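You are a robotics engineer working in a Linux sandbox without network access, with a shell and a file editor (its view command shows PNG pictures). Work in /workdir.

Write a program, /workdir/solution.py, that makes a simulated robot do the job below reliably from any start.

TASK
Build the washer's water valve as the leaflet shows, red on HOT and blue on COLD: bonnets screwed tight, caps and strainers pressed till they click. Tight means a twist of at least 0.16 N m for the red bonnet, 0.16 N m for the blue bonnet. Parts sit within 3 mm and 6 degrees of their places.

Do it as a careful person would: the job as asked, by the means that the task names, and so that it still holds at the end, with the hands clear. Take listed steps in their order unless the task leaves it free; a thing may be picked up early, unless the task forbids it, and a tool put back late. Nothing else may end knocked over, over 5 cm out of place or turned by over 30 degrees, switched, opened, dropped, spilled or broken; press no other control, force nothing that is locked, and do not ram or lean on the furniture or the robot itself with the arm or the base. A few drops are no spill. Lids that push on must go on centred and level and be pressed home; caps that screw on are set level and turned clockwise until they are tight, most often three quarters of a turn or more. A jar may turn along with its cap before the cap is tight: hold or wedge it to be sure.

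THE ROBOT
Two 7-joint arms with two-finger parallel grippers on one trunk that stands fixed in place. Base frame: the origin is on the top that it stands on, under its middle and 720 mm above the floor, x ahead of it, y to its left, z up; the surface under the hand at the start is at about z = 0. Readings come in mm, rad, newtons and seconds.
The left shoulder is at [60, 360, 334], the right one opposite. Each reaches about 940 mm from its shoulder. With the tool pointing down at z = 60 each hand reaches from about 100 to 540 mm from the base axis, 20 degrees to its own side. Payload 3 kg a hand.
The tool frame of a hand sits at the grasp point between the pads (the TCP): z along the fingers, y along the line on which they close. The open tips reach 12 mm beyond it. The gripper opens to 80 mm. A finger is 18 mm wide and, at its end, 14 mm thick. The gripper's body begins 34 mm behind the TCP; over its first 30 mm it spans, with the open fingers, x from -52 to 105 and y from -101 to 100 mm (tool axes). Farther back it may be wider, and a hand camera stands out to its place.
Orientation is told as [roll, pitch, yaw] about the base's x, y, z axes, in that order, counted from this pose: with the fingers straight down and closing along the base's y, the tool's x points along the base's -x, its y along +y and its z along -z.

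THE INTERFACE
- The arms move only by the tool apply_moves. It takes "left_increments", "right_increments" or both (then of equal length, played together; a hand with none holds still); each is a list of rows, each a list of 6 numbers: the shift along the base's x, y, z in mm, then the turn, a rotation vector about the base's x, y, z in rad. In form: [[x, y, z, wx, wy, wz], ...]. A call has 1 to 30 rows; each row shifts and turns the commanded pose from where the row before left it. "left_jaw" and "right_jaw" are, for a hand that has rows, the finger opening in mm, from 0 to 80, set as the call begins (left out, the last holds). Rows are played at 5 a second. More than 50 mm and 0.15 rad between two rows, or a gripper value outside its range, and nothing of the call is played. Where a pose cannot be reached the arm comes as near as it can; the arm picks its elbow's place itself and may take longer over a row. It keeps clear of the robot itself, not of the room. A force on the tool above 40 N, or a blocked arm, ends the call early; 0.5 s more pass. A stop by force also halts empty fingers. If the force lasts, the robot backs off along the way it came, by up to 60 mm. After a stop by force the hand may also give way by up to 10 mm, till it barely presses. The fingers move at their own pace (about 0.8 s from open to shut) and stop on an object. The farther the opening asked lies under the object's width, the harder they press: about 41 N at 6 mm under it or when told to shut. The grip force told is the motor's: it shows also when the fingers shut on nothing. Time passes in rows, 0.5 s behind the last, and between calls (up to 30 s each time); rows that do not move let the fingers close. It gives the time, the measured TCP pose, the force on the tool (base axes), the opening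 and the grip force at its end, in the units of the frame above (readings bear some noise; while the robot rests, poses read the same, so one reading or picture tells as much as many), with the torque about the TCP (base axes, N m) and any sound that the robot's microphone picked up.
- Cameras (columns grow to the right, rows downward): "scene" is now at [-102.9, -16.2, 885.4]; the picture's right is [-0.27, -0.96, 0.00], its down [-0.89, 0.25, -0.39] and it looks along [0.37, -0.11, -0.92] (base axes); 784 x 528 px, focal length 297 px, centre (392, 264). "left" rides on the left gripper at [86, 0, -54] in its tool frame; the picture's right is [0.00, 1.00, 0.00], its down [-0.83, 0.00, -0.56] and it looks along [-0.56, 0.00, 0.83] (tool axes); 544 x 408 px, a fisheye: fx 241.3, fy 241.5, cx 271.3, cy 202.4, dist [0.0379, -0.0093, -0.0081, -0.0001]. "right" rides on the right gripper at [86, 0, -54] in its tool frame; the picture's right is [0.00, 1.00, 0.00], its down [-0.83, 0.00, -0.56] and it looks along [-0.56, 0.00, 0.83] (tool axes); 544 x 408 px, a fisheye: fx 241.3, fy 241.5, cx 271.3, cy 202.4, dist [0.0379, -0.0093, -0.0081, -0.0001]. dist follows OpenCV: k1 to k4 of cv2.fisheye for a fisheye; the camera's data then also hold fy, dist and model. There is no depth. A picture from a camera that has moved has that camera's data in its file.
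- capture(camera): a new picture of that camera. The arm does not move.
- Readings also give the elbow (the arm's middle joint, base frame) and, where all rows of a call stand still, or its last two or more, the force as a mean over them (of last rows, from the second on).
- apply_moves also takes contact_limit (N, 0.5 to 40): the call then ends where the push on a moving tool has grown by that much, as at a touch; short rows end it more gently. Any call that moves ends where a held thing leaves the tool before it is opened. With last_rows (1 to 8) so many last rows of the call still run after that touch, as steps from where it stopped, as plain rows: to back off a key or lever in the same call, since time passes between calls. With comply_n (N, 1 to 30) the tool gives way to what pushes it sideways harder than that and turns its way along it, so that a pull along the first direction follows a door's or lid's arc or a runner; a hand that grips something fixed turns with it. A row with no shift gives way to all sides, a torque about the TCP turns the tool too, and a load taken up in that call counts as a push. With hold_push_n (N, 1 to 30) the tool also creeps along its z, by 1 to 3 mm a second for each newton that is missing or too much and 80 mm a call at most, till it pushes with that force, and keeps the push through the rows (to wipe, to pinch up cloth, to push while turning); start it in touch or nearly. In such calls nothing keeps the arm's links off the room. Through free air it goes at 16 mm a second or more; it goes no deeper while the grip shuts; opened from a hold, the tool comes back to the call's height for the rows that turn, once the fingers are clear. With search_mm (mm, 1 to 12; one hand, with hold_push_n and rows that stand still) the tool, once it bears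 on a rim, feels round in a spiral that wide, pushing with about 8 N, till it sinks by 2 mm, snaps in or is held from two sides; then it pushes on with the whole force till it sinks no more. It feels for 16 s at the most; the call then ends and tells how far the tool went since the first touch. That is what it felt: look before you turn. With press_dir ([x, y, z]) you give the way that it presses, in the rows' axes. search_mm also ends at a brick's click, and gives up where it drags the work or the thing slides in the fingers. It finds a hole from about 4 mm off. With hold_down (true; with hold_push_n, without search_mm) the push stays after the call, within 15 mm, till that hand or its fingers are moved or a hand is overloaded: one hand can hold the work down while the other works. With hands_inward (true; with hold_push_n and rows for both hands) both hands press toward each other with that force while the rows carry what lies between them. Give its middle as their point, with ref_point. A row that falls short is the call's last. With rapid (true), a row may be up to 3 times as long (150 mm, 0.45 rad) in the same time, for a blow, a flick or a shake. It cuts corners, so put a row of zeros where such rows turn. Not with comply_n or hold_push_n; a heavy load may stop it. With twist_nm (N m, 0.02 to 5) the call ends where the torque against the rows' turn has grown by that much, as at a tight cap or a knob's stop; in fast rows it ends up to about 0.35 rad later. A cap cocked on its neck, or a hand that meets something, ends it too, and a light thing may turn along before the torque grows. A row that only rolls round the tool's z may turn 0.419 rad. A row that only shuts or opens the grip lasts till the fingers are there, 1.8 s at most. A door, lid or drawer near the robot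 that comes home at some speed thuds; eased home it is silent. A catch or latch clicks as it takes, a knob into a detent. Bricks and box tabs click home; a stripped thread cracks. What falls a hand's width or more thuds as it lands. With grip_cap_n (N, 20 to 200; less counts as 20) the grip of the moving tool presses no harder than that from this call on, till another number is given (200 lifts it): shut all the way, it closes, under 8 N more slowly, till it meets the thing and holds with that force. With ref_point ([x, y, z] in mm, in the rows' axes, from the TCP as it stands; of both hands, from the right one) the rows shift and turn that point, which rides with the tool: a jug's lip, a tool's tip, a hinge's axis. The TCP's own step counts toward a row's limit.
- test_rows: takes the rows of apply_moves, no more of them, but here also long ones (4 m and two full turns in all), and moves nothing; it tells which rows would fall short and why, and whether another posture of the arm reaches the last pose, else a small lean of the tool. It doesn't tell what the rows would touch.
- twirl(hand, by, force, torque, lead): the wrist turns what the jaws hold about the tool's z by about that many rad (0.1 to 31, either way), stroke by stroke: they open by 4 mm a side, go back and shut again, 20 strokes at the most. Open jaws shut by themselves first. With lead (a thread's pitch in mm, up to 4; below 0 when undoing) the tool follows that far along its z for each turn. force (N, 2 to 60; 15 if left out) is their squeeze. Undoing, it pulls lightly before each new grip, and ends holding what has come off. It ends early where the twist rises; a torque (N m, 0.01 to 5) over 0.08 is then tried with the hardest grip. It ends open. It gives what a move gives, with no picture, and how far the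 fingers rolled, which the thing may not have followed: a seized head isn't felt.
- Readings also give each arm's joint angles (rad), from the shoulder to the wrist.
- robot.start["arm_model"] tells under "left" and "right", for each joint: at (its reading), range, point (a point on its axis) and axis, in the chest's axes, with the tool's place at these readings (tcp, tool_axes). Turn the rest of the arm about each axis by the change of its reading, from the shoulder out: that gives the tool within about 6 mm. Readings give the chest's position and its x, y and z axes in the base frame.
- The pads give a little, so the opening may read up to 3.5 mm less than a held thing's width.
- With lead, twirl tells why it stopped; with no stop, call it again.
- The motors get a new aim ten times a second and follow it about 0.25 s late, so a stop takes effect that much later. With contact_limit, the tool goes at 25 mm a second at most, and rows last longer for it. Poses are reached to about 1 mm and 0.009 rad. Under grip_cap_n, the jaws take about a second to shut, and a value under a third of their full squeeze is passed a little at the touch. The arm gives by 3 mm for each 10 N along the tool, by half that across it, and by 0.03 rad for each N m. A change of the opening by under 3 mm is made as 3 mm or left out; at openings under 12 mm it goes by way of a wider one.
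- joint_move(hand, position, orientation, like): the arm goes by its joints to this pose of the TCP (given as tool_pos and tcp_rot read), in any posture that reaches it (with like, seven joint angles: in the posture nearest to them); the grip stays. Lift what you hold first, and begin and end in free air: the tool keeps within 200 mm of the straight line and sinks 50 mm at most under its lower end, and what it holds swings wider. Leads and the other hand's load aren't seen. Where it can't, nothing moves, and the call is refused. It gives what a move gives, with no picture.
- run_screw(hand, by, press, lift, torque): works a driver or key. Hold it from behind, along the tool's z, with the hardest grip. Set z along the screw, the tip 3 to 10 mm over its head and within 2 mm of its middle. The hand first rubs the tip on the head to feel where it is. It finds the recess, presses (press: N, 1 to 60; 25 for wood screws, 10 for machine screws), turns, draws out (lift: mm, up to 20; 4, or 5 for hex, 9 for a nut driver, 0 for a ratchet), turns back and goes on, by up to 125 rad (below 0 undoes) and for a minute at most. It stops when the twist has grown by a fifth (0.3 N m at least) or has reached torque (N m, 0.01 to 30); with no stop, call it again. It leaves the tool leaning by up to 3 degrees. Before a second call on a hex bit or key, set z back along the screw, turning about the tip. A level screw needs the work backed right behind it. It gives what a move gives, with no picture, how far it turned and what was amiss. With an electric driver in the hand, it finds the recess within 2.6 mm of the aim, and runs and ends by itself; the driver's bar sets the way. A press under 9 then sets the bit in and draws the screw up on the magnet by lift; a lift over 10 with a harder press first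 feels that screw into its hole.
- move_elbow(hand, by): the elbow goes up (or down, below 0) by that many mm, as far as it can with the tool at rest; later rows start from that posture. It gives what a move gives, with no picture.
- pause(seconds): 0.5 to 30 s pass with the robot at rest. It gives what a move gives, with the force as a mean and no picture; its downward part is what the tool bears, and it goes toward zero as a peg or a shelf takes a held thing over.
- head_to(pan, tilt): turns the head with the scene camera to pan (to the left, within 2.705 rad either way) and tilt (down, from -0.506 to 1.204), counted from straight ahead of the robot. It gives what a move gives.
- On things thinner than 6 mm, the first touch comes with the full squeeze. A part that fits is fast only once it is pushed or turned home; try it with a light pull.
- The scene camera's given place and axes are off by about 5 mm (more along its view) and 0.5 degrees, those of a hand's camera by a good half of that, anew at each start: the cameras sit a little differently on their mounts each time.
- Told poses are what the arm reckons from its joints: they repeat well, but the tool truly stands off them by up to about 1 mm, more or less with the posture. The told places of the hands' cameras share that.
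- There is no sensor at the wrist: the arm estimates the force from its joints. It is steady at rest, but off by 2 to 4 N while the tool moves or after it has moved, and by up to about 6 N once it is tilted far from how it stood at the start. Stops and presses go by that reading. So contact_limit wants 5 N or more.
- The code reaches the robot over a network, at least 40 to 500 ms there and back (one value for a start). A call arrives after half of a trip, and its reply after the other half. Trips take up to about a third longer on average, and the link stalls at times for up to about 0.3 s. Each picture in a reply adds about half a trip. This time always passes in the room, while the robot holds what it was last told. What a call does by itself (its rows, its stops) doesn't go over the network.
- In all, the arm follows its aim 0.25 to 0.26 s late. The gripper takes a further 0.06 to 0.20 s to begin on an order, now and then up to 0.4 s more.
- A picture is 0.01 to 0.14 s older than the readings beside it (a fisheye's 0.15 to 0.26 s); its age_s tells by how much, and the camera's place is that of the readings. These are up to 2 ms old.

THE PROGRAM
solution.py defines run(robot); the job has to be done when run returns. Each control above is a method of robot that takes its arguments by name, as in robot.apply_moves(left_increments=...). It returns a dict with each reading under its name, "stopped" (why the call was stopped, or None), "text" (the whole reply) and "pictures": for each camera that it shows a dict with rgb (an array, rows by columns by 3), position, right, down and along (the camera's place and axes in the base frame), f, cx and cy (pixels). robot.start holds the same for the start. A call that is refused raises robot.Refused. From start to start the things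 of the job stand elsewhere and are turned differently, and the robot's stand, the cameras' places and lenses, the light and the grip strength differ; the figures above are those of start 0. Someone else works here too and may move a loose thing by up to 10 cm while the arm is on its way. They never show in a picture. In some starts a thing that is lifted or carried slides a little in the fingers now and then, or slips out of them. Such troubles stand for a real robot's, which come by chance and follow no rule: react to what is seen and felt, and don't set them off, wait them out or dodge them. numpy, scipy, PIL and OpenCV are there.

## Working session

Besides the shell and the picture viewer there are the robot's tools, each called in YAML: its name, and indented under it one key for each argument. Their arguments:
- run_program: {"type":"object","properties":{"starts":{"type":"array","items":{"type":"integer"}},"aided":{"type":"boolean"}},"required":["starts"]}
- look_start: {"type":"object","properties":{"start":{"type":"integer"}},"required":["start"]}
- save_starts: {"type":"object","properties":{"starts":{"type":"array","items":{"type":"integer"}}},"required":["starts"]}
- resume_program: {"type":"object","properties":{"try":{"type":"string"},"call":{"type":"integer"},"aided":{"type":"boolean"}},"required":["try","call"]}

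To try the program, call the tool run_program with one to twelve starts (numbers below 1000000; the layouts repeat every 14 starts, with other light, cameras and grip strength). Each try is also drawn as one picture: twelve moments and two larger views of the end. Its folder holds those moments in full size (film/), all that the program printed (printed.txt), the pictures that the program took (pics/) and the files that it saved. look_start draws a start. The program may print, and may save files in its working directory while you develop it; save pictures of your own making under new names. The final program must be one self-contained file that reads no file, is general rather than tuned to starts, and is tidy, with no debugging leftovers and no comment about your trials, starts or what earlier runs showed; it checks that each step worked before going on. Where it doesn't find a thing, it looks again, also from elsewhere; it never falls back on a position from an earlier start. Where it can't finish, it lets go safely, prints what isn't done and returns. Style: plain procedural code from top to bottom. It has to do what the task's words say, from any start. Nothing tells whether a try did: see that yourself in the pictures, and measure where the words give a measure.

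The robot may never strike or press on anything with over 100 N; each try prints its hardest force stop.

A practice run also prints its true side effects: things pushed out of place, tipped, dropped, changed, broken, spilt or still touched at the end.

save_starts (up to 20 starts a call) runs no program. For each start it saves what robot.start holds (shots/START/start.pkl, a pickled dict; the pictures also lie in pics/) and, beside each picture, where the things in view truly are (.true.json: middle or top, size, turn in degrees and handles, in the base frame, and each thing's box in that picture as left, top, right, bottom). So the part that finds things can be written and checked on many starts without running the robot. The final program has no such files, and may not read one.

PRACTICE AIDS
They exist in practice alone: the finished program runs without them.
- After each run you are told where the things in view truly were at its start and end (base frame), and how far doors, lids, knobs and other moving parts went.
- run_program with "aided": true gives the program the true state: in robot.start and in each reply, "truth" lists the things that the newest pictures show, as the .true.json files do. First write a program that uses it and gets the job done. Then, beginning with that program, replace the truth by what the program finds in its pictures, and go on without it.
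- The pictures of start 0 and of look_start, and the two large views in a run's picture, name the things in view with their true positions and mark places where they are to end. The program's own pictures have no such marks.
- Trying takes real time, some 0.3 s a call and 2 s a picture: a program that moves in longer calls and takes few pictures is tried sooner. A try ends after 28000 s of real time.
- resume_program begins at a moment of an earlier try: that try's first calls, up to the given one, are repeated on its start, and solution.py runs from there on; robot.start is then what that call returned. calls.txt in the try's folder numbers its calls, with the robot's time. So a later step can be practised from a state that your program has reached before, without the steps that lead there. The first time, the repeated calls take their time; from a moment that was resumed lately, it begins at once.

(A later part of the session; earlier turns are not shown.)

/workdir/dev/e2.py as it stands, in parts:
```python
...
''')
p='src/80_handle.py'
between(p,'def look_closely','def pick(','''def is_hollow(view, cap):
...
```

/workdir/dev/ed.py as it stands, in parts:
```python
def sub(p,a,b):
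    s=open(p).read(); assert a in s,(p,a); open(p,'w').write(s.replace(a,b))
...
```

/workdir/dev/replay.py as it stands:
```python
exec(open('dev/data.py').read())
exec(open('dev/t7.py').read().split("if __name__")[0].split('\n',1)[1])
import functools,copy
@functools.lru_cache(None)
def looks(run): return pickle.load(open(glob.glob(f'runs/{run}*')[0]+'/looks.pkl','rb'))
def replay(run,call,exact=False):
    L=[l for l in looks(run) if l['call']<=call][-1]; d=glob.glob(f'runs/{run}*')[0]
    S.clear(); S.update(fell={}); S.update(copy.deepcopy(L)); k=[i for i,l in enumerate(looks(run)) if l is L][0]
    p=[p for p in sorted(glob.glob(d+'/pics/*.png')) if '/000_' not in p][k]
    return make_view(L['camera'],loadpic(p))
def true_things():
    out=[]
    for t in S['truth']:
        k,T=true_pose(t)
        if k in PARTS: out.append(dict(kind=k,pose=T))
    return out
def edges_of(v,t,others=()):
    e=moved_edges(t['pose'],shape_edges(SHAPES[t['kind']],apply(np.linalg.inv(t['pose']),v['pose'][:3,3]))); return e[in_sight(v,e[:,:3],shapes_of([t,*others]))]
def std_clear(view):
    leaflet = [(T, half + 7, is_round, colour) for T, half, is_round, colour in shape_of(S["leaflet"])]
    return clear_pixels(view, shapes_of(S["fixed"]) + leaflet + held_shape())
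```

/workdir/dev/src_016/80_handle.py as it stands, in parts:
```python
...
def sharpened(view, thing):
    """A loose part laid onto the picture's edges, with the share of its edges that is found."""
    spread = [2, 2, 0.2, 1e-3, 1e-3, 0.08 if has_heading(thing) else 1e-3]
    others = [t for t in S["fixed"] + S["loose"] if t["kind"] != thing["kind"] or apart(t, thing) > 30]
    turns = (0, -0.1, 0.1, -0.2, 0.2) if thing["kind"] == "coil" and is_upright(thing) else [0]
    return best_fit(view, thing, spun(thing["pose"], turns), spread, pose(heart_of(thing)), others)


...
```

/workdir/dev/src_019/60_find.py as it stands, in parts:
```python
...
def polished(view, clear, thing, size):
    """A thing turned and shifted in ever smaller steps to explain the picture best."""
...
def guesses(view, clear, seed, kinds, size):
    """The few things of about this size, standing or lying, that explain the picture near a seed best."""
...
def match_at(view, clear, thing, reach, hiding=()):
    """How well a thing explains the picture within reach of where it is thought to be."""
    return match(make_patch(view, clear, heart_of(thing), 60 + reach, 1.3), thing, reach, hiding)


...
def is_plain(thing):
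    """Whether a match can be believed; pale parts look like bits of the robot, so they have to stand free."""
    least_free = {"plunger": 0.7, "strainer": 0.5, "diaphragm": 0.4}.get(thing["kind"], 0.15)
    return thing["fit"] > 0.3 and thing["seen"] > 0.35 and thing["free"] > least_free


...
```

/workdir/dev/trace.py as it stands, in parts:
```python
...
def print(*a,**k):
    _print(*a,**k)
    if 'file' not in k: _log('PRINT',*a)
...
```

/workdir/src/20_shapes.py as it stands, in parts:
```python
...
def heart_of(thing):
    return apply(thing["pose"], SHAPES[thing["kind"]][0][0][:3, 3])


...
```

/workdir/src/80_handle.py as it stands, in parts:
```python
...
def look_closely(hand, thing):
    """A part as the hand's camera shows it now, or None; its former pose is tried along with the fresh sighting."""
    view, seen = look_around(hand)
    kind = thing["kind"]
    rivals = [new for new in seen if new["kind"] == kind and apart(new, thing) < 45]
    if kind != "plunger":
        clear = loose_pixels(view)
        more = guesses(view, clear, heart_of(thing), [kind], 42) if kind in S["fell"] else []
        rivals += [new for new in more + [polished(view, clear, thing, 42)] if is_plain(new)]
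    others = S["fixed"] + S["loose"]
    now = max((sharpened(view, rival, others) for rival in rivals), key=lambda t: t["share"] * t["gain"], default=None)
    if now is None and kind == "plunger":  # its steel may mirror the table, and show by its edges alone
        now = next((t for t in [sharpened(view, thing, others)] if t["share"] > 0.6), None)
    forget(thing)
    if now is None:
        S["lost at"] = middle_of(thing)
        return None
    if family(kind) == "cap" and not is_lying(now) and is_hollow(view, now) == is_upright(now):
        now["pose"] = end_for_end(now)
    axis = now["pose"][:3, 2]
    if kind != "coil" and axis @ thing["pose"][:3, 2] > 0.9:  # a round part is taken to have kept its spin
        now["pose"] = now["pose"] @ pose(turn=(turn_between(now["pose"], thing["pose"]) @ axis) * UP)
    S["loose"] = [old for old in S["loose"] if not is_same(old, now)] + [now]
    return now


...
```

```bash
cd /workdir && cat dev/t38.py; echo ------; cat dev/t47.py; echo -----; cat dev/ed.py; ls runs | tail -8
```

```text
exec(open('dev/replay.py').read())
for run in sorted(os.path.basename(d) for d in glob.glob('runs/017*'))[int(sys.argv[1])::2]:
  for L in looks(run):
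    if L['camera']=='scene' or L['mount'].get('scene') is None or L['held']: continue
    tool=L['tool'][L['camera']]
    P=[t for t in L['truth'] if ('cap' in t['name'] or 'strainer' in t['name'] or 'diaphragm' in t['name']) and np.hypot(*(tool[:3,3]-t['centre'])[:2])<40]
    if not P: continue
    v=replay(run,L['call']); clear=std_clear(v)
    for t in P:
        k,T=true_pose(t)
        G=[sharpened(v,g,S['fixed']) for g in guesses(v,clear,np.array(t['centre'],float),[k],42) if is_plain(g)]
        if not G: print(run[-3:],L['call'],t['name'],t['tilt'],'MISS'); continue
        sc=np.array([g['share']*g['gain'] for g in G]); g=G[sc.argmax()]
        ok=is_lying(g)==(30<t['tilt']<160)
        print('ok' if ok else 'BAD',run[-3:],L['call'],t['name'],t['tilt'],'|',*[f"t{np.degrees(tilt_of(g['pose'])):.0f} s{g['share']:.2f} g{g['gain']/G[0]['gain']:.2f};" for g in G])
------
exec(open('dev/replay.py').read())
import collections
for run in sorted(os.path.basename(d) for d in glob.glob('runs/01[78]*')):
  seen=collections.Counter()
  for L in looks(run):
    if L['camera']=='scene' or L['mount'].get('scene') is None or L['held']: continue
    tool=L['tool'][L['camera']]
    P=[t for t in L['truth'] if 'strainer' in t['name'] and np.hypot(*(tool[:3,3]-t['centre'])[:2])<30 and t['centre'][2]<20 and 'strainer' in L.get('fell',{})]
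    for t in P:
        key=(tuple(t['centre']),tuple((tool[:3,:3]*3).round().flat)); seen[key]+=1
        if seen[key]>1: continue
        v=replay(run,L['call']); clear=std_clear(v); k='strainer'
        G0=guesses(v,clear,np.array(t['centre'],float),[k],42)
        G=[sharpened(v,g,S['fixed']) for g in G0]
        sc=np.array([g['share']*g['gain']*is_plain(g) for g in G]); g=G[sc.argmax()]
        ok=abs(np.degrees(tilt_of(g['pose']))-t['tilt'])<15
        print('ok ' if ok else 'BAD',run[-3:],L['call'],t['tilt'],t['yaw'],'|',*[f"{'*'*(x is g)}t{np.degrees(tilt_of(x['pose'])):.0f} y{np.degrees(heading(x['pose']))*is_lying(x):.0f} s{x['share']:.2f} g{x['gain']/G[0]['gain']:.2f} f{x['fit']:.2f};" for x in G],flush=True)
-----
def sub(p,a,b):
    s=open(p).read(); assert a in s,(p,a); open(p,'w').write(s.replace(a,b))
def between(p,a,b,new):
    s=open(p).read(); i=s.index(a); j=s.index(b,i) if b else len(s); open(p,'w').write(s[:i]+new+s[j:])
019_start706
019_start707
019_start708
019_start709
019_start711
019_start712
020_start708
021_start708
```

```bash
cd /workdir && (time python dev/t47.py > /tmp/t47.txt) 2>&1 | tail -3; cat /tmp/t47.txt | cut -c1-200
```

```text
real	1m39.369s
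user	1m37.198s
sys	0m0.587s
ok  562 596 0 -129.0 | *t0 y-0 s0.84 g1.00 f0.90; t73 y-139 s0.55 g0.88 f0.78; t124 y-133 s0.40 g0.38 f0.38; t180 y0 s0.57 g0.22 f0.19;
ok  562 626 73 -19.0 | *t73 y123 s0.80 g1.00 f0.76; t0 y-0 s0.64 g0.83 f0.75; t124 y59 s0.38 g0.62 f0.68; t180 y0 s0.48 g0.33 f0.29;
ok  562 650 73 -19.0 | t0 y-0 s0.45 g1.00 f0.55; *t73 y16 s0.50 g1.02 f0.65; t124 y-54 s0.42 g0.66 f0.65; t180 y0 s0.34 g0.29 f0.46;
BAD 562 653 73 -19.0 | *t0 y0 s0.36 g1.00 f0.40; t73 y-64 s0.53 g1.00 f0.58; t124 y-133 s0.43 g0.82 f0.41; t180 y-0 s0.53 g0.55 f0.41;
ok  562 722 73 -19.0 | *t73 y-55 s0.53 g1.00 f0.60; t0 y0 s0.46 g0.95 f0.39; t124 y-128 s0.37 g0.79 f0.42; t180 y0 s0.55 g0.52 f0.40;
BAD 562 749 73 -19.0 | t73 y-35 s0.48 g1.00 f0.54; *t0 y0 s0.43 g1.05 f0.37; t124 y-132 s0.33 g0.70 f0.34; t180 y0 s0.32 g0.63 f0.40;
ok  562 752 73 -19.0 | *t73 y15 s0.47 g1.00 f0.65; t0 y-0 s0.43 g0.95 f0.51; t124 y-50 s0.48 g0.67 f0.65; t180 y0 s0.34 g0.32 f0.51;
BAD 563 1122 0 69.0 | *t73 y85 s0.06 g1.00 f0.08; t124 y120 s0.04 g0.54 f0.11; t0 y-0 s0.07 g0.78 f0.10; t180 y-0 s0.00 g0.05 f0.06;
ok  563 1146 0 69.0 | *t0 y0 s0.80 g1.00 f0.89; t73 y32 s0.67 g0.95 f0.83; t124 y-48 s0.42 g0.31 f0.27; t180 y0 s0.67 g0.23 f0.19;
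BAD 563 1163 0 8.0 | *t73 y105 s1.00 g1.00 f0.04; t124 y131 s0.00 g0.00 f0.00; t180 y-0 s0.00 g0.00 f0.00; t0 y-0 s0.00 g0.00 f0.00;
ok  563 1166 0 8.0 | *t0 y-0 s0.00 gnan f0.00; t73 y-0 s0.00 gnan f0.00; t124 y-0 s0.00 gnan f0.00; t180 y-0 s0.00 gnan f0.00;
BAD 565 634 180 48.0 | *t0 y-0 s0.68 g1.00 f0.66; t73 y47 s0.43 g0.88 f0.57; t180 y-0 s0.92 g0.64 f0.40; t124 y-121 s0.51 g0.64 f0.41;
BAD 565 643 180 48.0 | *t0 y0 s0.69 g1.00 f0.62; t73 y46 s0.38 g0.86 f0.52; t180 y-0 s0.92 g0.65 f0.38; t124 y-134 s0.53 g0.67 f0.39;
ok  565 652 0 121.0 | *t0 y0 s0.98 g1.00 f0.89; t73 y159 s0.51 g0.64 f0.57; t180 y0 s0.66 g0.31 f0.28; t124 y-167 s0.55 g0.35 f0.30;
ok  565 668 0 -149.0 | *t0 y0 s1.00 g1.00 f0.91; t73 y-178 s0.53 g0.64 f0.58; t180 y0 s0.65 g0.35 f0.32; t124 y-164 s0.52 g0.35 f0.31;
ok  565 671 0 -149.0 | *t0 y-0 s0.84 g1.00 f0.87; t73 y-168 s0.56 g0.86 f0.73; t124 y-168 s0.44 g0.35 f0.33; t180 y-0 s0.52 g0.26 f0.21;
ok  565 692 180 48.0 | t0 y-0 s0.63 g1.00 f0.58; t73 y35 s0.55 g0.83 f0.47; *t180 y-0 s0.94 g0.69 f0.37; t124 y-146 s0.55 g0.75 f0.42;
BAD 565 701 180 48.0 | *t0 y0 s0.68 g1.00 f0.62; t73 y12 s0.49 g0.85 f0.52; t124 y-108 s0.55 g0.72 f0.42; t180 y0 s0.94 g0.65 f0.38;
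BAD 565 710 180 48.0 | *t0 y-0 s0.66 g1.00 f0.66; t73 y45 s0.55 g0.92 f0.59; t124 y-137 s0.47 g0.72 f0.44; t180 y0 s0.90 g0.62 f0.38;
BAD 565 735 180 48.0 | *t0 y0 s0.63 g1.00 f0.83; t73 y-169 s0.61 g0.96 f0.77; t124 y-163 s0.41 g0.46 f0.43; t180 y0 s0.86 g0.43 f0.34;
BAD 565 741 180 48.0 | *t0 y-0 s0.71 g1.00 f0.85; t73 y-134 s0.56 g0.96 f0.80; t124 y-136 s0.35 g0.50 f0.47; t180 y0 s0.88 g0.46 f0.37;
BAD 565 756 180 48.0 | *t0 y-0 s0.65 g1.00 f0.59; t73 y67 s0.49 g0.88 f0.51; t180 y-0 s0.89 g0.66 f0.37; t124 y-107 s0.52 g0.68 f0.39;
BAD 565 765 180 48.0 | *t0 y0 s0.60 g1.00 f0.65; t73 y68 s0.56 g0.91 f0.58; t124 y-85 s0.56 g0.64 f0.40; t180 y-0 s0.87 g0.56 f0.34;
BAD 565 772 180 48.0 | *t0 y0 s0.65 g1.00 f0.84; t73 y-78 s0.66 g0.92 f0.76; t180 y0 s0.90 g0.49 f0.39; t124 y-148 s0.24 g0.48 f0.41;
BAD 565 781 180 48.0 | *t0 y0 s0.62 g1.00 f0.85; t73 y-76 s0.61 g0.93 f0.78; t180 y0 s0.88 g0.45 f0.36; t124 y-136 s0.30 g0.46 f0.41;
BAD 565 790 180 48.0 | *t0 y0 s0.67 g1.00 f0.76; t73 y-17 s0.63 g0.86 f0.65; t124 y-113 s0.34 g0.52 f0.39; t180 y0 s0.89 g0.46 f0.33;
BAD 565 805 180 48.0 | *t0 y-0 s0.56 g1.00 f0.79; t73 y167 s0.58 g0.94 f0.73; t180 y-0 s0.85 g0.58 f0.43; t124 y-106 s0.35 g0.56 f0.44;
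BAD 565 814 180 48.0 | *t0 y-0 s0.71 g1.00 f0.83; t73 y164 s0.59 g0.95 f0.77; t180 y-0 s0.90 g0.48 f0.38; t124 y-134 s0.33 g0.48 f0.43;
BAD 565 821 180 48.0 | *t0 y-0 s0.61 g1.00 f0.84; t73 y-108 s0.62 g0.96 f0.79; t180 y0 s0.91 g0.47 f0.37; t124 y-105 s0.42 g0.49 f0.45;
ok  569 805 0 175.0 | *t0 y-0 s0.00 gnan f0.00; t73 y-0 s0.00 gnan f0.00; t124 y-0 s0.00 gnan f0.00; t180 y-0 s0.00 gnan f0.00;
BAD 569 821 0 -125.0 | *t73 y41 s0.00 g1.00 f0.00; t0 y-0 s0.00 g0.74 f0.00; t124 y-105 s0.00 g0.00 f0.00; t180 y-0 s0.00 g0.65 f0.00;
ok  569 824 0 -125.0 | *t0 y-0 s0.00 gnan f0.00; t73 y-0 s0.00 gnan f0.00; t124 y-0 s0.00 gnan f0.00; t180 y-0 s0.00 gnan f0.00;
ok  569 846 124 16.0 | *t124 y48 s0.00 g1.00 f-0.38; t73 y86 s0.00 g0.99 f-0.38; t180 y-0 s0.00 g1.42 f-0.44; t0 y-0 s0.01 g1.90 f-0.69;
ok  569 849 124 16.0 | *t124 y37 s0.00 g1.00 f-0.39; t73 y86 s0.00 g0.95 f-0.38; t180 y-0 s0.00 g1.40 f-0.44; t0 y0 s0.01 g1.86 f-0.71;
ok  569 852 124 16.0 | *t124 y45 s0.00 g1.00 f-0.38; t73 y86 s0.00 g0.92 f-0.37; t180 y0 s0.00 g1.36 f-0.44; t0 y-0 s0.00 g1.84 f-0.69;
ok  569 855 124 16.0 | *t124 y48 s0.00 g1.00 f-0.39; t73 y86 s0.00 g0.97 f-0.38; t180 y0 s0.00 g1.36 f-0.44; t0 y-0 s0.00 g1.80 f-0.70;
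ok  569 858 124 16.0 | *t124 y49 s0.00 g1.00 f-0.39; t73 y86 s0.00 g0.99 f-0.37; t180 y-0 s0.00 g1.42 f-0.44; t0 y-0 s0.00 g1.90 f-0.70;
ok  569 864 124 16.0 | *t124 y48 s0.00 g1.00 f-0.40; t73 y90 s0.00 g0.90 f-0.37; t180 y-0 s0.00 g1.30 f-0.44; t0 y-0 s0.00 g1.74 f-0.70;
ok  569 867 124 16.0 | *t124 y48 s0.00 g1.00 f-0.39; t73 y49 s0.00 g1.03 f-0.38; t180 y0 s0.00 g1.39 f-0.44; t0 y0 s0.04 g1.91 f-0.71;
ok  569 870 124 16.0 | *t124 y45 s0.00 g1.00 f-0.39; t73 y56 s0.00 g1.02 f-0.39; t180 y-0 s0.00 g1.33 f-0.44; t0 y-0 s0.06 g1.79 f-0.71;
ok  569 873 124 16.0 | *t124 y48 s0.05 g1.00 f-0.39; t73 y86 s0.02 g0.91 f-0.37; t180 y0 s0.01 g1.36 f-0.44; t0 y-0 s0.00 g1.81 f-0.69;
BAD 569 882 124 16.0 | *t73 y106 s0.15 g1.00 f0.53; t124 y125 s0.22 g1.01 f0.54; t180 y0 s0.40 g-0.35 f-0.09; t0 y-0 s0.21 g0.32 f0.14;
ok  569 908 124 16.0 | *t124 y93 s0.02 g1.00 f-0.33; t73 y56 s0.00 g1.21 f-0.40; t180 y-0 s0.00 g1.37 f-0.46; t0 y-0 s0.00 g2.11 f-0.78;
BAD 569 911 124 16.0 | *t180 y0 s0.12 g1.00 f0.55; t124 y23 s0.16 g1.01 f0.54; t73 y111 s0.33 g1.04 f0.53; t0 y-0 s0.09 g0.99 f0.48;
BAD 569 920 124 16.0 | *t73 y-132 s0.00 g1.00 f0.00; t124 y-105 s0.00 g0.00 f0.00; t0 y-0 s0.00 g114.67 f0.00; t180 y-0 s0.00 g0.00 f0.00;
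BAD 569 929 124 16.0 | *t73 y-65 s0.21 g1.00 f-0.05; t124 y-97 s0.00 g18.04 f-0.65; t180 y-0 s0.00 g20.78 f-0.58; t0 y0 s0.17 g7.97 f-0.31;
ok  569 951 124 16.0 | *t124 y131 s0.02 g1.00 f0.75; t180 y0 s0.02 g0.93 f0.67; t73 y114 s0.12 g0.92 f0.69; t0 y-0 s0.28 g0.76 f0.62;
ok  569 954 124 16.0 | *t124 y19 s0.68 g1.00 f0.52; t73 y49 s0.55 g0.99 f0.50; t180 y0 s0.53 g0.71 f0.36; t0 y-0 s0.54 g0.48 f0.25;
ok  569 966 124 16.0 | t73 y21 s0.63 g1.00 f0.54; *t124 y22 s0.81 g0.94 f0.61; t0 y-0 s0.48 g0.81 f0.46; t180 y0 s0.42 g0.44 f0.23;
BAD 569 1009 124 16.0 | *t73 y-120 s0.00 gnan f0.00; t124 y-150 s0.00 gnan f0.00; t0 y-0 s0.00 gnan f0.00; t180 y-0 s0.00 gnan f0.00;
BAD 569 1018 124 7.0 | *t73 y55 s0.51 g1.00 f0.49; t0 y0 s0.36 g0.88 f0.40; t124 y23 s0.64 g0.78 f0.43; t180 y-0 s0.29 g0.06 f0.03;
BAD 569 1028 124 7.0 | *t73 y33 s0.60 g1.00 f0.55; t0 y-0 s0.39 g0.92 f0.53; t124 y22 s0.76 g0.73 f0.48; t180 y-0 s0.28 g0.26 f0.14;
ok  569 1033 124 7.0 | *t124 y22 s0.72 g1.00 f0.58; t73 y69 s0.43 g0.87 f0.50; t0 y-0 s0.55 g0.83 f0.43; t180 y0 s0.44 g0.46 f0.23;
ok  569 1053 73 -91.0 | *t73 y91 s0.37 g1.00 f0.54; t0 y0 s0.42 g0.84 f0.39; t124 y89 s0.30 g0.75 f0.43; t180 y-0 s0.38 g0.07 f0.03;
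BAD 569 1056 73 -91.0 | t73 y81 s0.46 g1.00 f0.55; *t124 y23 s0.79 g0.93 f0.51; t0 y-0 s0.40 g0.88 f0.43; t180 y0 s0.30 g0.16 f0.08;
BAD 569 1073 0 171.0 | *t124 y53 s0.33 g1.00 f0.00; t73 y94 s0.16 g0.77 f0.00; t0 y-0 s0.00 g0.57 f0.00; t180 y-0 s0.11 g0.21 f0.00;
BAD 569 1080 0 171.0 | *t124 y9 s0.17 g1.00 f0.35; t73 y12 s0.14 g1.79 f0.61; t180 y0 s0.23 g0.50 f0.13; t0 y0 s0.37 g0.00 f0.00;
ok  570 605 0 -34.0 | *t0 y-0 s0.77 g1.00 f0.89; t73 y44 s0.58 g0.85 f0.74; t124 y-142 s0.46 g0.36 f0.30; t180 y0 s0.53 g0.25 f0.21;
ok  572 576 0 -136.0 | *t0 y-0 s0.83 g1.00 f0.93; t73 y-21 s0.54 g0.87 f0.79; t124 y-14 s0.45 g0.34 f0.36; t180 y-0 s0.62 g0.23 f0.21;
ok  572 598 73 -17.0 | *t73 y-99 s0.66 g1.00 f0.75; t0 y-0 s0.46 g0.94 f0.64; t124 y-93 s0.47 g0.53 f0.40; t180 y-0 s0.41 g0.27 f0.18;
ok  572 604 73 -17.0 | *t73 y-112 s0.84 g1.00 f0.76; t0 y0 s0.48 g0.91 f0.61; t124 y-108 s0.42 g0.57 f0.45; t180 y0 s0.56 g0.30 f0.20;
ok  572 623 0 -74.0 | *t0 y-0 s1.00 g1.00 f0.95; t73 y166 s0.60 g0.65 f0.61; t180 y-0 s0.69 g0.33 f0.32; t124 y119 s0.59 g0.34 f0.32;
ok  572 627 0 -74.0 | *t0 y0 s0.86 g1.00 f0.93; t73 y-115 s0.62 g0.88 f0.80; t124 y-136 s0.38 g0.34 f0.36; t180 y0 s0.59 g0.23 f0.20;
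ok  573 664 0 160.0 | *t0 y0 s0.98 g1.00 f0.86; t73 y169 s0.46 g0.68 f0.57; t180 y-0 s0.79 g0.33 f0.28; t124 y142 s0.52 g0.35 f0.30;
ok  573 679 0 -141.0 | *t0 y-0 s0.96 g1.00 f0.93; t73 y-131 s0.60 g0.68 f0.63; t180 y0 s0.75 g0.32 f0.30; t124 y173 s0.55 g0.34 f0.32;
ok  573 682 0 -141.0 | *t0 y-0 s0.82 g1.00 f0.90; t73 y-179 s0.61 g0.87 f0.76; t124 y-166 s0.42 g0.34 f0.34; t180 y-0 s0.62 g0.24 f0.20;
BAD 573 705 73 172.0 | *t0 y0 s0.52 g1.00 f0.59; t73 y143 s0.41 g0.97 f0.56; t124 y134 s0.53 g0.53 f0.35; t180 y0 s0.41 g0.23 f0.13;
ok  573 714 73 159.0 | t0 y-0 s0.34 g1.00 f0.58; *t73 y141 s0.43 g0.97 f0.55; t124 y-107 s0.36 g0.53 f0.28; t180 y0 s0.38 g0.24 f0.13;
BAD 573 722 73 159.0 | t0 y-0 s0.35 g1.00 f0.51; t73 y43 s0.34 g1.05 f0.52; *t124 y-133 s0.58 g0.79 f0.38; t180 y0 s0.43 g0.23 f0.11;
ok  573 725 73 159.0 | *t73 y-55 s0.76 g1.00 f0.84; t0 y-0 s0.58 g0.95 f0.71; t124 y-72 s0.49 g0.53 f0.46; t180 y-0 s0.42 g0.31 f0.22;
ok  573 742 0 29.0 | *t0 y0 s0.97 g1.00 f0.92; t73 y-163 s0.48 g0.59 f0.55; t180 y-0 s0.78 g0.35 f0.32; t124 y-89 s0.60 g0.34 f0.31;
ok  573 749 0 29.0 | *t0 y0 s0.87 g1.00 f0.91; t73 y123 s0.60 g0.86 f0.76; t124 y-180 s0.46 g0.30 f0.30; t180 y0 s0.60 g0.20 f0.17;
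```

```bash
cd /workdir && (timeout 560 python dev/t38.py 0 > /tmp/t38_0.txt) 2>&1 | tail -3; python - <<'E'
import re
for pw in (1,2,3,4):
    ok=bad=0; B=[]
    for l in open('/tmp/t38_0.txt'):
        if '|' not in l: continue
        a,b=l.split('|'); tilt=float(a.split()[-1])
        G=[tuple(map(float,m)) for m in re.findall(r't(\d+) s([\d.]+) g([-\d.]+)',b)]
        if not G: continue
        g=max(G,key=lambda g:g[1]**pw*g[2])
        good=(23<g[0]<160)==(30<tilt<160)
        ok+=good; bad+=not good
        if not good: B.append(l.strip())
    print(pw,ok,bad)
    if pw in(1,4): print(*B,sep='\n')
E
```

```text
1 55 0

2 55 0
3 55 0
4 55 0
```

```bash
cd /workdir && python - <<'E'
exec(open('dev/ed.py').read())
sub('src/80_handle.py','''        more = guesses(view, clear, heart_of(thing), [kind], 42) if kind in S["fell"] else []
        rivals += [new for new in more + [polished(view, clear, thing, 42)] if is_plain(new)]
    others = S["fixed"] + S["loose"]
    now = max((sharpened(view, rival, others) for rival in rivals), key=lambda t: t["share"] * t["gain"], default=None)
''','''        more = [polished(view, clear, thing, 42)]
        if kind in S["fell"]:
            more += guesses(view, clear, heart_of(thing), [kind], 42) + [match_at(view, clear, thing, 8)]
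        rivals += filter(is_plain, more)
    others = S["fixed"] + S["loose"]
    weight = 4 if kind == "strainer" else 1  # gauze looks much like the table, so its edges count for more
    now = max((sharpened(view, rival, others) for rival in rivals), default=None,
              key=lambda fit: fit["share"] ** weight * fit["gain"])
''')
E
python dev/lint.py | tail -20; cat src/*.py dev/trace.py > solution.py; python -c "import solution" ; cat /tmp/mc1.txt | cut -c1-260
```

```text
unused attitude ['guesses']
unused T ['spun']
unused yaw ['calibrate_hand']
unused kind ['known']
unused spot ['look_at']
unused yaws ['grips_on']
unused standing ['grips_on']
unused depth ['grips_on']
unused x ['grips_on']
unused y ['grips_on']
unused z ['grips_on']
unused back ['reaching_grips_on']
unused pinch ['grip_groups']
unused here ['best_approaches']
unused most ['righting_picks']
unused thing ['forget']
unused tool ['has_room']
unused T ['look_at_site']
unused globals set()
1898 lines
0 diaphr:B-14>-14/t0 B-0; diaphr:h-0; red bo:B-23>63/t21[18s] B-0; blue b:B0>0/t107 B-23>63/t21 B-0; plunge:B-0; plunge:B14; coil:B-26>-26/t0 B-0; coil:B-0; red ca:B-0; blue c:B-0; strain:B-14>-14/t0 B-0; strain:B-0 29s
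1 diaphr:B-0; diaphr:h-0; red bo:B-29>63/t15[11s] B-0; blue b:h-23>63/t21 B0; plunge:B-0; plunge:B-0; coil:B26>26/t0 B-0; coil:h-0>-0/t0[11s] B-0; red ca:B-0; blue c:B-0; strain:h-0; strain:h-0 34s
2 diaphr:B-0; diaphr:B-14>-14/t0 B-0; red bo:B-23>63/t21 B-0; blue b:B46>-46/t15[13s] B-0; plunge:B-0; plunge:B-0; coil:h-0>-0/t0[13s] B-0; coil:B14>14/t0 B-0; red ca:B-0; blue c:B-0; strain:h37>37/t0 h0; strain:B-0 47s
3 diaphr:B54>54/t0 B-0; diaphr:h-0; red bo:B0>0/t107 B40>-46/t21 B0; blue b:B40>-46/t21 B0; plunge:B14; plunge:B-0; coil:B-14>-14/t0 B-0; coil:B-0; red ca:B-14>-14/t0 B-0; blue c:B-14>-14/t0 B-0; strain:h-0; strain:h-0 22s
4 diaphr:B-14>-14/t0 B0; diaphr:B-0; red bo:h-23>63/t21 B-0; blue b:B0>0/t107 B-23>63/t21[10s] B-0; plunge:B-0; plunge:B-0; coil:B-0; coil:h-0>-0/t0 B-0; red ca:B-14>-14/t0 B-0; blue c:B-0; strain:h-0; strain:!!!!!!![-89. -18.] tilt 0.0 26s
5 diaphr:B-14>-14/t0[12s] B0; diaphr:h-0; red bo:B-23>63/t21[10s] B-0; blue b:B33>33/t107[10s] B-23>63/t21 B-0; plunge:B-0; plunge:B-0; coil:B-0; coil:B-14>-14/t0 B-0; red ca:B-0; blue c:h-0>-0/t0 B-0; strain:B-14>-14/t0 B-0; strain:h-0 48s
6 diaphr:B-14>-14/t0 B-0; diaphr:B-0; red bo:B-0>-0/t107 B40>-46/t21 B0; blue b:B-23>63/t21 B-0; plunge:B-0; plunge:B-0; coil:h46>46/t0[21s] B-0; coil:h-0>-0/t0 B-0; red ca:h-0>-0/t0 B-0; blue c:h-0>-0/t0 B-0; strain:B14>14/t0[13s] B-0; strain:B-0 60s
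```

run_program:
  starts: [725,739,724,727]

```text
start 725: the program ran to its end; ended at 931 s after 426 calls; force stops 0; side effects: none; picture: runs/022_start725/film.png
truly, at the start (base frame, mm): black diaphragm middle [258.0, 45.0, 9.0], turned -151.0 degrees; steel plunger middle [420.0, -151.0, 32.0], turned -67.0 degrees; solenoid coil middle [348.0, -353.0, 17.0], turned 20.0 degrees; black diaphragm middle [560.0, -262.0, 9.0], turned 152.0 degrees; steel plunger middle [443.0, -202.0, 32.0], turned -67.0 degrees; solenoid coil middle [88.0, -234.0, 17.0], turned 11.0 degrees; red bonnet middle [442.0, -508.0, 16.0], turned -100.0 degrees; red coil cap middle [363.0, -99.0, 13.0], turned 20.0 degrees; inlet strainer middle [106.0, 0.0, 14.0], turned -130.0 degrees; blue bonnet middle [27.0, 153.0, 16.0], turned -44.0 degrees; inlet strainer middle [440.0, -357.0, 14.0], turned -111.0 degrees; leaflet middle [553.0, 9.0, 133.0], turned -51.0 degrees; plunger holder middle [431.0, -177.0, 11.0], turned -67.0 degrees
truly, at the end (base frame, mm): solenoid coil middle [272.0, -167.0, 75.0], turned -46.0 degrees; solenoid coil middle [328.0, -223.0, 75.0], turned -44.0 degrees; red bonnet middle [267.0, -171.0, 72.0], turned -47.0 degrees; red coil cap middle [267.0, -171.0, 106.0], turned 20.0 degrees; inlet strainer middle [284.0, -267.0, 42.0], turned -175.0 degrees; blue bonnet middle [324.0, -228.0, 72.0], turned -27.0 degrees; blue coil cap middle [324.0, -228.0, 106.0], turned 152.0 degrees; inlet strainer middle [228.0, -211.0, 42.0], turned 158.0 degrees; leaflet middle [553.0, 9.0, 133.0], turned -51.0 degrees
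The valve is built.

start 739: the program ran to its end; ended at 987 s after 438 calls; force stops 0; side effects: none; picture: runs/022_start739/film.png
truly, at the start (base frame, mm): black diaphragm middle [258.0, 45.0, 9.0], turned -151.0 degrees; steel plunger middle [420.0, -151.0, 32.0], turned -67.0 degrees; solenoid coil middle [348.0, -353.0, 17.0], turned 20.0 degrees; black diaphragm middle [560.0, -262.0, 9.0], turned 152.0 degrees; steel plunger middle [443.0, -202.0, 32.0], turned -67.0 degrees; solenoid coil middle [88.0, -234.0, 17.0], turned 11.0 degrees; red bonnet middle [442.0, -508.0, 16.0], turned -100.0 degrees; red coil cap middle [363.0, -99.0, 13.0], turned 20.0 degrees; inlet strainer middle [106.0, 0.0, 14.0], turned -130.0 degrees; blue bonnet middle [27.0, 153.0, 16.0], turned -44.0 degrees; inlet strainer middle [440.0, -357.0, 14.0], turned -111.0 degrees; leaflet middle [553.0, 9.0, 133.0], turned -51.0 degrees; plunger holder middle [431.0, -177.0, 11.0], turned -67.0 degrees
truly, at the end (base frame, mm): solenoid coil middle [272.0, -166.0, 75.0], turned -47.0 degrees; solenoid coil middle [329.0, -223.0, 75.0], turned -46.0 degrees; red bonnet middle [267.0, -171.0, 72.0], turned -56.0 degrees; red coil cap middle [267.0, -171.0, 106.0], turned 19.0 degrees; inlet strainer middle [284.0, -267.0, 42.0], turned 168.0 degrees; blue bonnet middle [324.0, -228.0, 72.0], turned -1.0 degrees; blue coil cap middle [324.0, -228.0, 106.0], turned 106.0 degrees; inlet strainer middle [228.0, -211.0, 42.0], turned 129.0 degrees; leaflet middle [553.0, 9.0, 133.0], turned -51.0 degrees
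The valve is built.

start 724: the program ran to its end; ended at 1041 s after 468 calls; force stops 0; side effects: none; picture: runs/022_start724/film.png
truly, at the start (base frame, mm): black diaphragm middle [127.0, -36.0, 9.0], turned 54.0 degrees; steel plunger middle [428.0, -343.0, 32.0], turned -54.0 degrees; solenoid coil middle [456.0, -206.0, 17.0], turned -88.0 degrees; black diaphragm middle [293.0, -398.0, 9.0], turned 152.0 degrees; steel plunger middle [461.0, -388.0, 32.0], turned -54.0 degrees; solenoid coil middle [565.0, -424.0, 17.0], turned 19.0 degrees; red bonnet middle [375.0, -122.0, 16.0], turned 84.0 degrees; red coil cap middle [189.0, -327.0, 13.0], turned 61.0 degrees; inlet strainer middle [13.0, -172.0, 14.0], turned -34.0 degrees; blue bonnet middle [307.0, -9.0, 16.0], turned 35.0 degrees; blue coil cap middle [346.0, -374.0, 13.0], turned -70.0 degrees; inlet strainer middle [161.0, -222.0, 14.0], turned 42.0 degrees; leaflet middle [517.0, 39.0, 133.0], turned -53.0 degrees; plunger holder middle [444.0, -365.0, 11.0], turned -54.0 degrees
truly, at the end (base frame, mm): solenoid coil middle [272.0, -167.0, 75.0], turned -46.0 degrees; solenoid coil middle [329.0, -224.0, 75.0], turned -45.0 degrees; red bonnet middle [267.0, -171.0, 72.0], turned 0.0 degrees; red coil cap middle [267.0, -171.0, 106.0], turned 47.0 degrees; inlet strainer middle [284.0, -267.0, 42.0], turned -36.0 degrees; blue bonnet middle [324.0, -228.0, 72.0], turned -44.0 degrees; blue coil cap middle [324.0, -228.0, 106.0], turned -69.0 degrees; inlet strainer middle [228.0, -211.0, 42.0], turned 14.0 degrees; leaflet middle [517.0, 39.0, 133.0], turned -53.0 degrees
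The valve is built.

start 727: the program ran to its end; ended at 1137 s after 453 calls; force stops 0; side effects: none; picture: runs/022_start727/film.png
truly, at the start (base frame, mm): black diaphragm middle [192.0, -110.0, 9.0], turned -18.0 degrees; steel plunger middle [314.0, -373.0, 32.0], turned -29.0 degrees; solenoid coil middle [199.0, -328.0, 17.0], turned -125.0 degrees; black diaphragm middle [425.0, -129.0, 9.0], turned 147.0 degrees; steel plunger middle [363.0, -401.0, 32.0], turned -29.0 degrees; solenoid coil middle [292.0, -28.0, 17.0], turned -113.0 degrees; red bonnet middle [425.0, -278.0, 16.0], turned -156.0 degrees; red coil cap middle [381.0, -81.0, 13.0], turned 85.0 degrees; inlet strainer middle [97.0, 22.0, 14.0], turned 160.0 degrees; blue bonnet middle [196.0, 60.0, 16.0], turned 62.0 degrees; blue coil cap middle [400.0, -183.0, 13.0], turned -129.0 degrees; inlet strainer middle [493.0, -418.0, 14.0], turned 140.0 degrees; leaflet middle [558.0, -43.0, 133.0], turned -39.0 degrees; plunger holder middle [339.0, -387.0, 11.0], turned -29.0 degrees
truly, at the end (base frame, mm): solenoid coil middle [329.0, -223.0, 75.0], turned -43.0 degrees; solenoid coil middle [271.0, -166.0, 75.0], turned -45.0 degrees; red bonnet middle [267.0, -171.0, 72.0], turned -151.0 degrees; red coil cap middle [267.0, -171.0, 106.0], turned 71.0 degrees; inlet strainer middle [284.0, -267.0, 42.0], turned 53.0 degrees; blue bonnet middle [324.0, -228.0, 72.0], turned 92.0 degrees; blue coil cap middle [324.0, -228.0, 106.0], turned -129.0 degrees; inlet strainer middle [228.0, -211.0, 42.0], turned 37.0 degrees
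the coil slipped out of the fingers; trying again
The valve is built.
```

View /workdir/runs/022_start725/film.png

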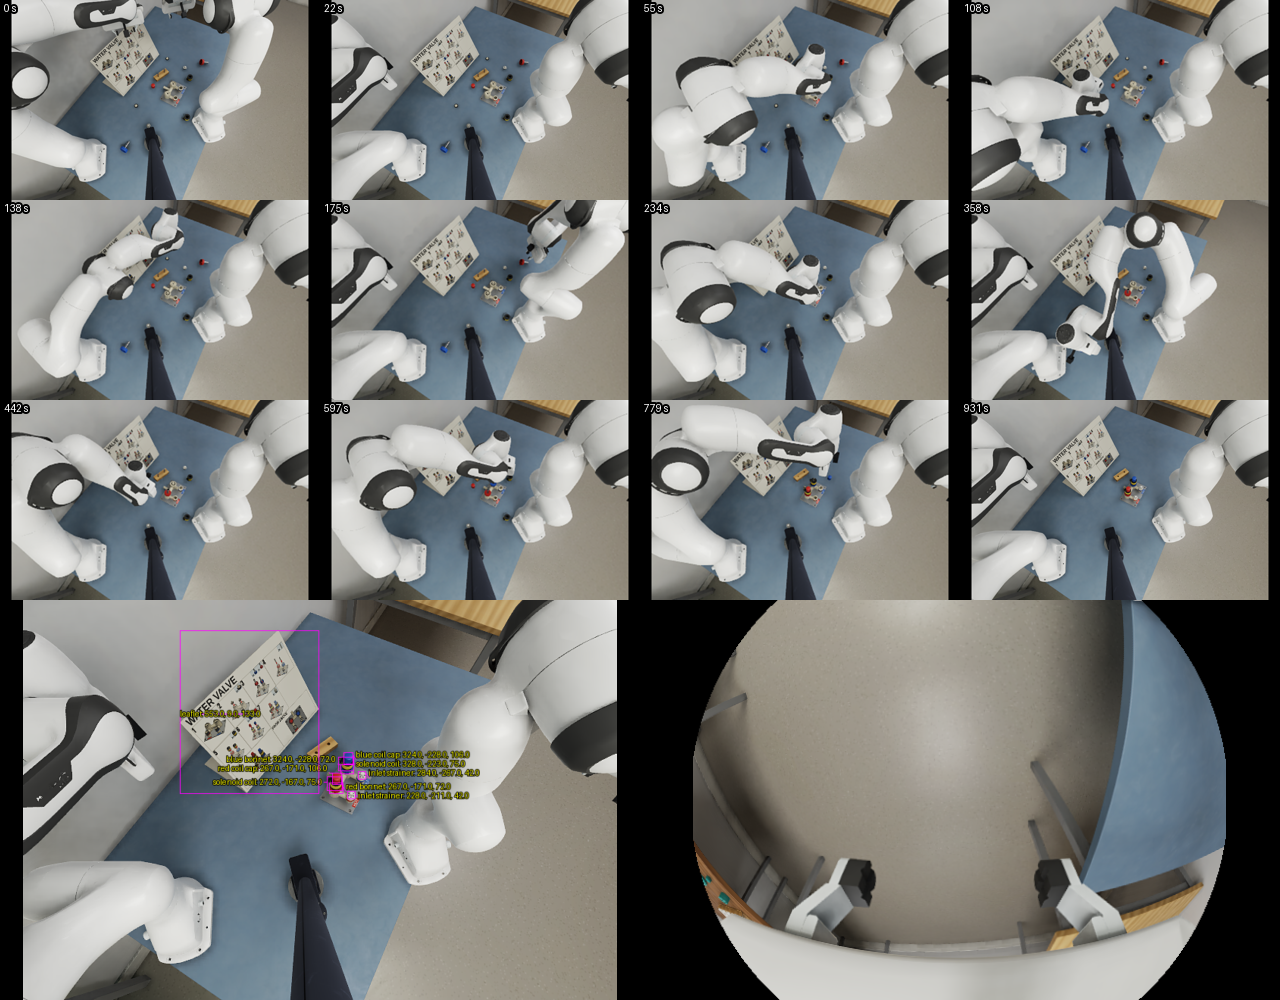

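```bash
cd /workdir; cp -r src dev/src_022; cut -c1-220 runs/022_start725/log.txt | grep -v '    fit\|    valve' | head -150; grep '!!!' /tmp/mc1.txt | cut -c1-330; wc -l /tmp/mc1.txt
```

```text
[ 17   39s] calibrate 2 [ 1.7  1.2 -5.3] [ 295.6 -198.7    0. ] -45.03 0.90
[ 33   68s] calibrate 4 [-0.2 -1.4 -2.4] [ 295.3 -198.7    0. ] -44.91 0.90
[ 33   68s] survey 54s [('coil', [90.0, -241.0], 13), ('blue bonnet', [26.0, 149.0], 9), ('blue cap', [147.0, -435.0], 18), ('strainer', [104.0, 3.0], 7), ('diaphragm', [258.0, 47.0], 9), ('diaphragm', [562.0, -261.0], 9
[ 33   68s] install diaphragm red
[ 33   68s]   pick diaphragm left [257.8  47.   21.7] lean -0.00 tilt 0.00
[ 42  115s]   picked w 6.7
[ 42  115s]   fit_part left  0
[ 47  121s]     lower [0.4 0.3 0.8]
[ 53  128s]     on site [0. 0. 3.] no truth
[ 53  128s] install diaphragm blue
[ 53  128s]   pick diaphragm left [ 561.7 -260.6   21.7] lean -0.00 tilt 0.00
[ 62  145s]   picked w 6.2
[ 62  145s]   fit_part left  0
[ 70  155s]     lower [0.1 0.  0.1]
[ 76  161s]     on site [0. 0. 3.] no truth
[ 76  161s] install red bonnet red
[ 76  161s]   pick red bonnet right [ 442.7 -519.6   17.1] lean -0.40 tilt 1.87
[ 86  182s]   picked w 14.6
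[ 86  182s]   put right 0.37
[ 92  195s]     lower [ 0.9  0.1 -0.8]
[ 97  201s]   was put [ 422.5 -290.8  123.2] cpu 5s
[ 97  201s]   pick red bonnet left [ 434.7 -298.2   42. ] lean -0.00 tilt 0.00
[110  228s]   picked w 15.4
[110  228s]   fit_part left  0
[116  236s]     lower [0.6 0.5 7.4]
[117  277s]      twirl {'by': 12, 'force': 30, 'torque': 0.22, 'lead': 2.0} [ 267.5 -171.    86.4] F [-0.2, 1.4, -0.3] w 24.9 None {'fingers rolled': 12.008, 'strokes': 5}
[118  321s]      twirl {'by': 12, 'force': 30, 'torque': 0.22, 'lead': 2.0} [ 267.4 -171.    85.4] F [0.6, 0.2, 0.2] w 25.2 the twist at the wrist rose to the torque asked for {'fingers rolled': 6.667, 'strokes': 5}
[121  325s] install blue bonnet blue
[121  325s]   pick blue bonnet right [ 35.8 140.8  14.5] lean -0.00 tilt 1.87
[134  358s]   picked w 14.6
[134  358s]   put right 1.87
[141  376s]     lower [0.6 0.3 0.7]
[146  382s]   was put [301.2  -5.4  89.7] cpu 11s
[146  382s]   pick blue bonnet left [298.5  -3.7  17.5] lean 0.70 tilt 1.87
[158  410s]   picked w 15.1
[158  410s]   put left 0.37
[165  425s]     lower [ 0.8 -0.3  0.3]
[170  430s]   was put [326.8 -15.2 122.4] cpu 5s
[170  430s]   pick blue bonnet left [329.2 -17.3  42. ] lean -0.00 tilt 0.00
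[178  445s]   picked w 15.4
[178  445s]   fit_part left  0
[184  452s]     lower [ 0.1 -0.4  6.9]
[185  500s]      twirl {'by': 12, 'force': 30, 'torque': 0.22, 'lead': 2.0} [ 324.1 -227.5   86.3] F [-0.1, -0.2, 0.2] w 25.5 None {'fingers rolled': 12.008, 'strokes': 5}
[186  538s]      twirl {'by': 12, 'force': 30, 'torque': 0.22, 'lead': 2.0} [ 322.8 -226.7   84.4] F [0.2, -0.5, -0.9] w 26.0 the twist at the wrist rose to the torque asked for {'fingers rolled': 7.051, 'strokes': 5}
[189  543s] install plunger red
[189  543s]   pick plunger left [ 442.6 -202.7   59. ] lean -0.00 tilt 0.00
[197  556s]   picked w 8.4
[197  556s]   fit_part left  0
[202  564s]     lower [0.1 0.1 1.2]
[208  571s]     on site [0. 0. 0.] no truth
[208  571s] install plunger blue
[208  571s]   pick plunger left [ 419.7 -149.7   59. ] lean 0.00 tilt 0.00
[216  585s]   picked w 8.4
[216  585s]   fit_part left  0
[221  592s]     lower [-0.1  0.1  0.9]
[227  599s]     on site [0. 0. 0.] no truth
[227  599s] install coil red
[227  599s]   pick coil left [ 350.3 -357.6   32. ] lean -0.00 tilt 0.00
[236  616s]   picked w 35.6
[236  616s]   fit_part left  0
[244  631s]     lower [ 0.2 -0.3  0.8]
[250  637s]     on site [0.6 0.  0.1] no truth
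[250  637s] install coil blue
[250  637s]   pick coil left [  89.9 -236.4   38.5] lean -0.62 tilt 0.00
[259  658s]   picked w 35.0
[259  658s]   put left 0.00
[267  669s]     lower [-0.4  0.4  0.1]
[272  675s]   was put [  77.8 -173.6  114.4] cpu 3s
[272  675s]   pick coil left [  75.2 -176.4   32. ] lean -0.00 tilt 0.00
[280  690s]   picked w 34.4
[280  690s]   fit_part left  0
[286  701s]     lower [-0.2 -0.3  1.2]
[292  708s]     on site [-0.5 -0.4 -0.3] no truth
[292  708s] install red cap red
[292  708s]   pick red cap left [361.3 -97.5  22. ] lean -0.00 tilt 0.00
[300  722s]   picked w 24.9
[300  722s]   fit_part left  0
[305  728s]     lower [ 0.2 -0.9  0.6]
[306  730s]      apply_moves {'hold_push_n': 12} [ 267.9 -171.   114.5] F [-2.9, 1.6, 12.3] w 24.6 None {"left joints allow a turn about the tool's z of": [3.316, -3.491], 'heard': 'snap'}
[309  735s] install blue cap blue
[309  735s]   pick blue cap right [ 151.  -438.4   23.9] lean 1.02 tilt 0.00
[319  754s]   picked w 24.6
[319  754s]   put right 0.00
[324  762s]     lower [ 0.1 -0.1  0.6]
[329  768s]   was put [ 357.9 -362.8   99.9] cpu 3s
[329  768s]   pick blue cap left [ 354.2 -359.4   22. ] lean -0.00 tilt 0.00
[341  792s]   picked w 24.6
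[341  792s]   fit_part left  0
[347  801s]     lower [ 0.5 -0.   0.9]
[348  804s]      apply_moves {'hold_push_n': 12} [ 323.8 -227.2  114.8] F [-0.7, 4.7, 12.1] w 24.6 None {"left joints allow a turn about the tool's z of": [4.189, -2.443], 'heard': 'snap'}
[351  808s] install strainer red
[351  808s]   pick strainer right [ 440.9 -356.2   30. ] lean -0.00 tilt 0.00
[362  830s]   picked w 9.0
[362  830s]   fit_part right (helper) 0
[362  830s] REFUSED joint_move it found no way there; nothing moved [-0.62, -0.01, 1.13, 2.82, 2.2, -0.31, 1.0]
[363  833s] REFUSED joint_move it found no way there; nothing moved [-0.62, -0.01, 1.13, 2.82, 2.2, -0.31, 1.0]
[371  844s]      apply_moves {'contact_limit': 6} [ 227.9 -210.5   57.6] F [-2.6, -1.4, 2.4] w 9.0 stopped in row 9 (right hand): the force on the tool changed by as much as was asked {"right joints allow a turn about th
[371  844s]     lower [-0.6 -0.6 -0.1]
[374  849s] install strainer blue
[374  849s]   pick strainer left [108.    1.2  33. ] lean 0.65 tilt 0.00
[389  874s]   picked w 9.0
[389  874s]   put left 0.00
[395  884s]     lower [-0.2  0.4  1.7]
[400  890s]   was put [165.9 -86.3 108.6] cpu 2s
[400  890s]   pick strainer left [165.5 -84.1  30. ] lean -0.00 tilt 0.00
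[408  904s]   picked w 9.0
[408  904s]   fit_part left  0
[414  914s]     lower [ 0.1 -1.1  0.5]
[415  916s]      apply_moves {'hold_push_n': 12} [ 284.6 -268.4   58.4] F [-1.8, 5.0, 13.5] w 9.0 None {"left joints allow a turn about the tool's z of": [3.316, -3.316]}
[416  918s]      apply_moves {'hold_push_n': 18} [ 284.3 -267.9   57.7] F [-3.9, 6.4, 17.4] w 9.0 None {"left joints allow a turn about the tool's z of": [3.316, -3.316], 'heard': 'snap'}
[419  923s] PRINT The valve is built.
[424  932s] end cpu 158.625973373
4 diaphr:B-14>-14/t0 B0; diaphr:B-0; red bo:h-23>63/t21 B-0; blue b:B0>0/t107 B-23>63/t21[10s] B-0; plunge:B-0; plunge:B-0; coil:B-0; coil:h-0>-0/t0 B-0; red ca:B-14>-14/t0 B-0; blue c:B-0; strain:h-0; strain:!!!!!!![-89. -18.] tilt 0.0 26s
8 diaphr:h54>54/t0 h-0; diaphr:B-0; red bo:B40>-46/t21[11s] B-0; blue b:B-29>63/t15 B-0; plunge:B-0; plunge:B-0; coil:h-0>-0/t0 B-0; coil:h-0>-0/t0 B-0; red ca:!!!!!!![ -11. -257.] tilt 0.0; blue c:B-0; strain:B-36>-36/t0 B-0; strain:h-0 31s
52 /tmp/mc1.txt
```

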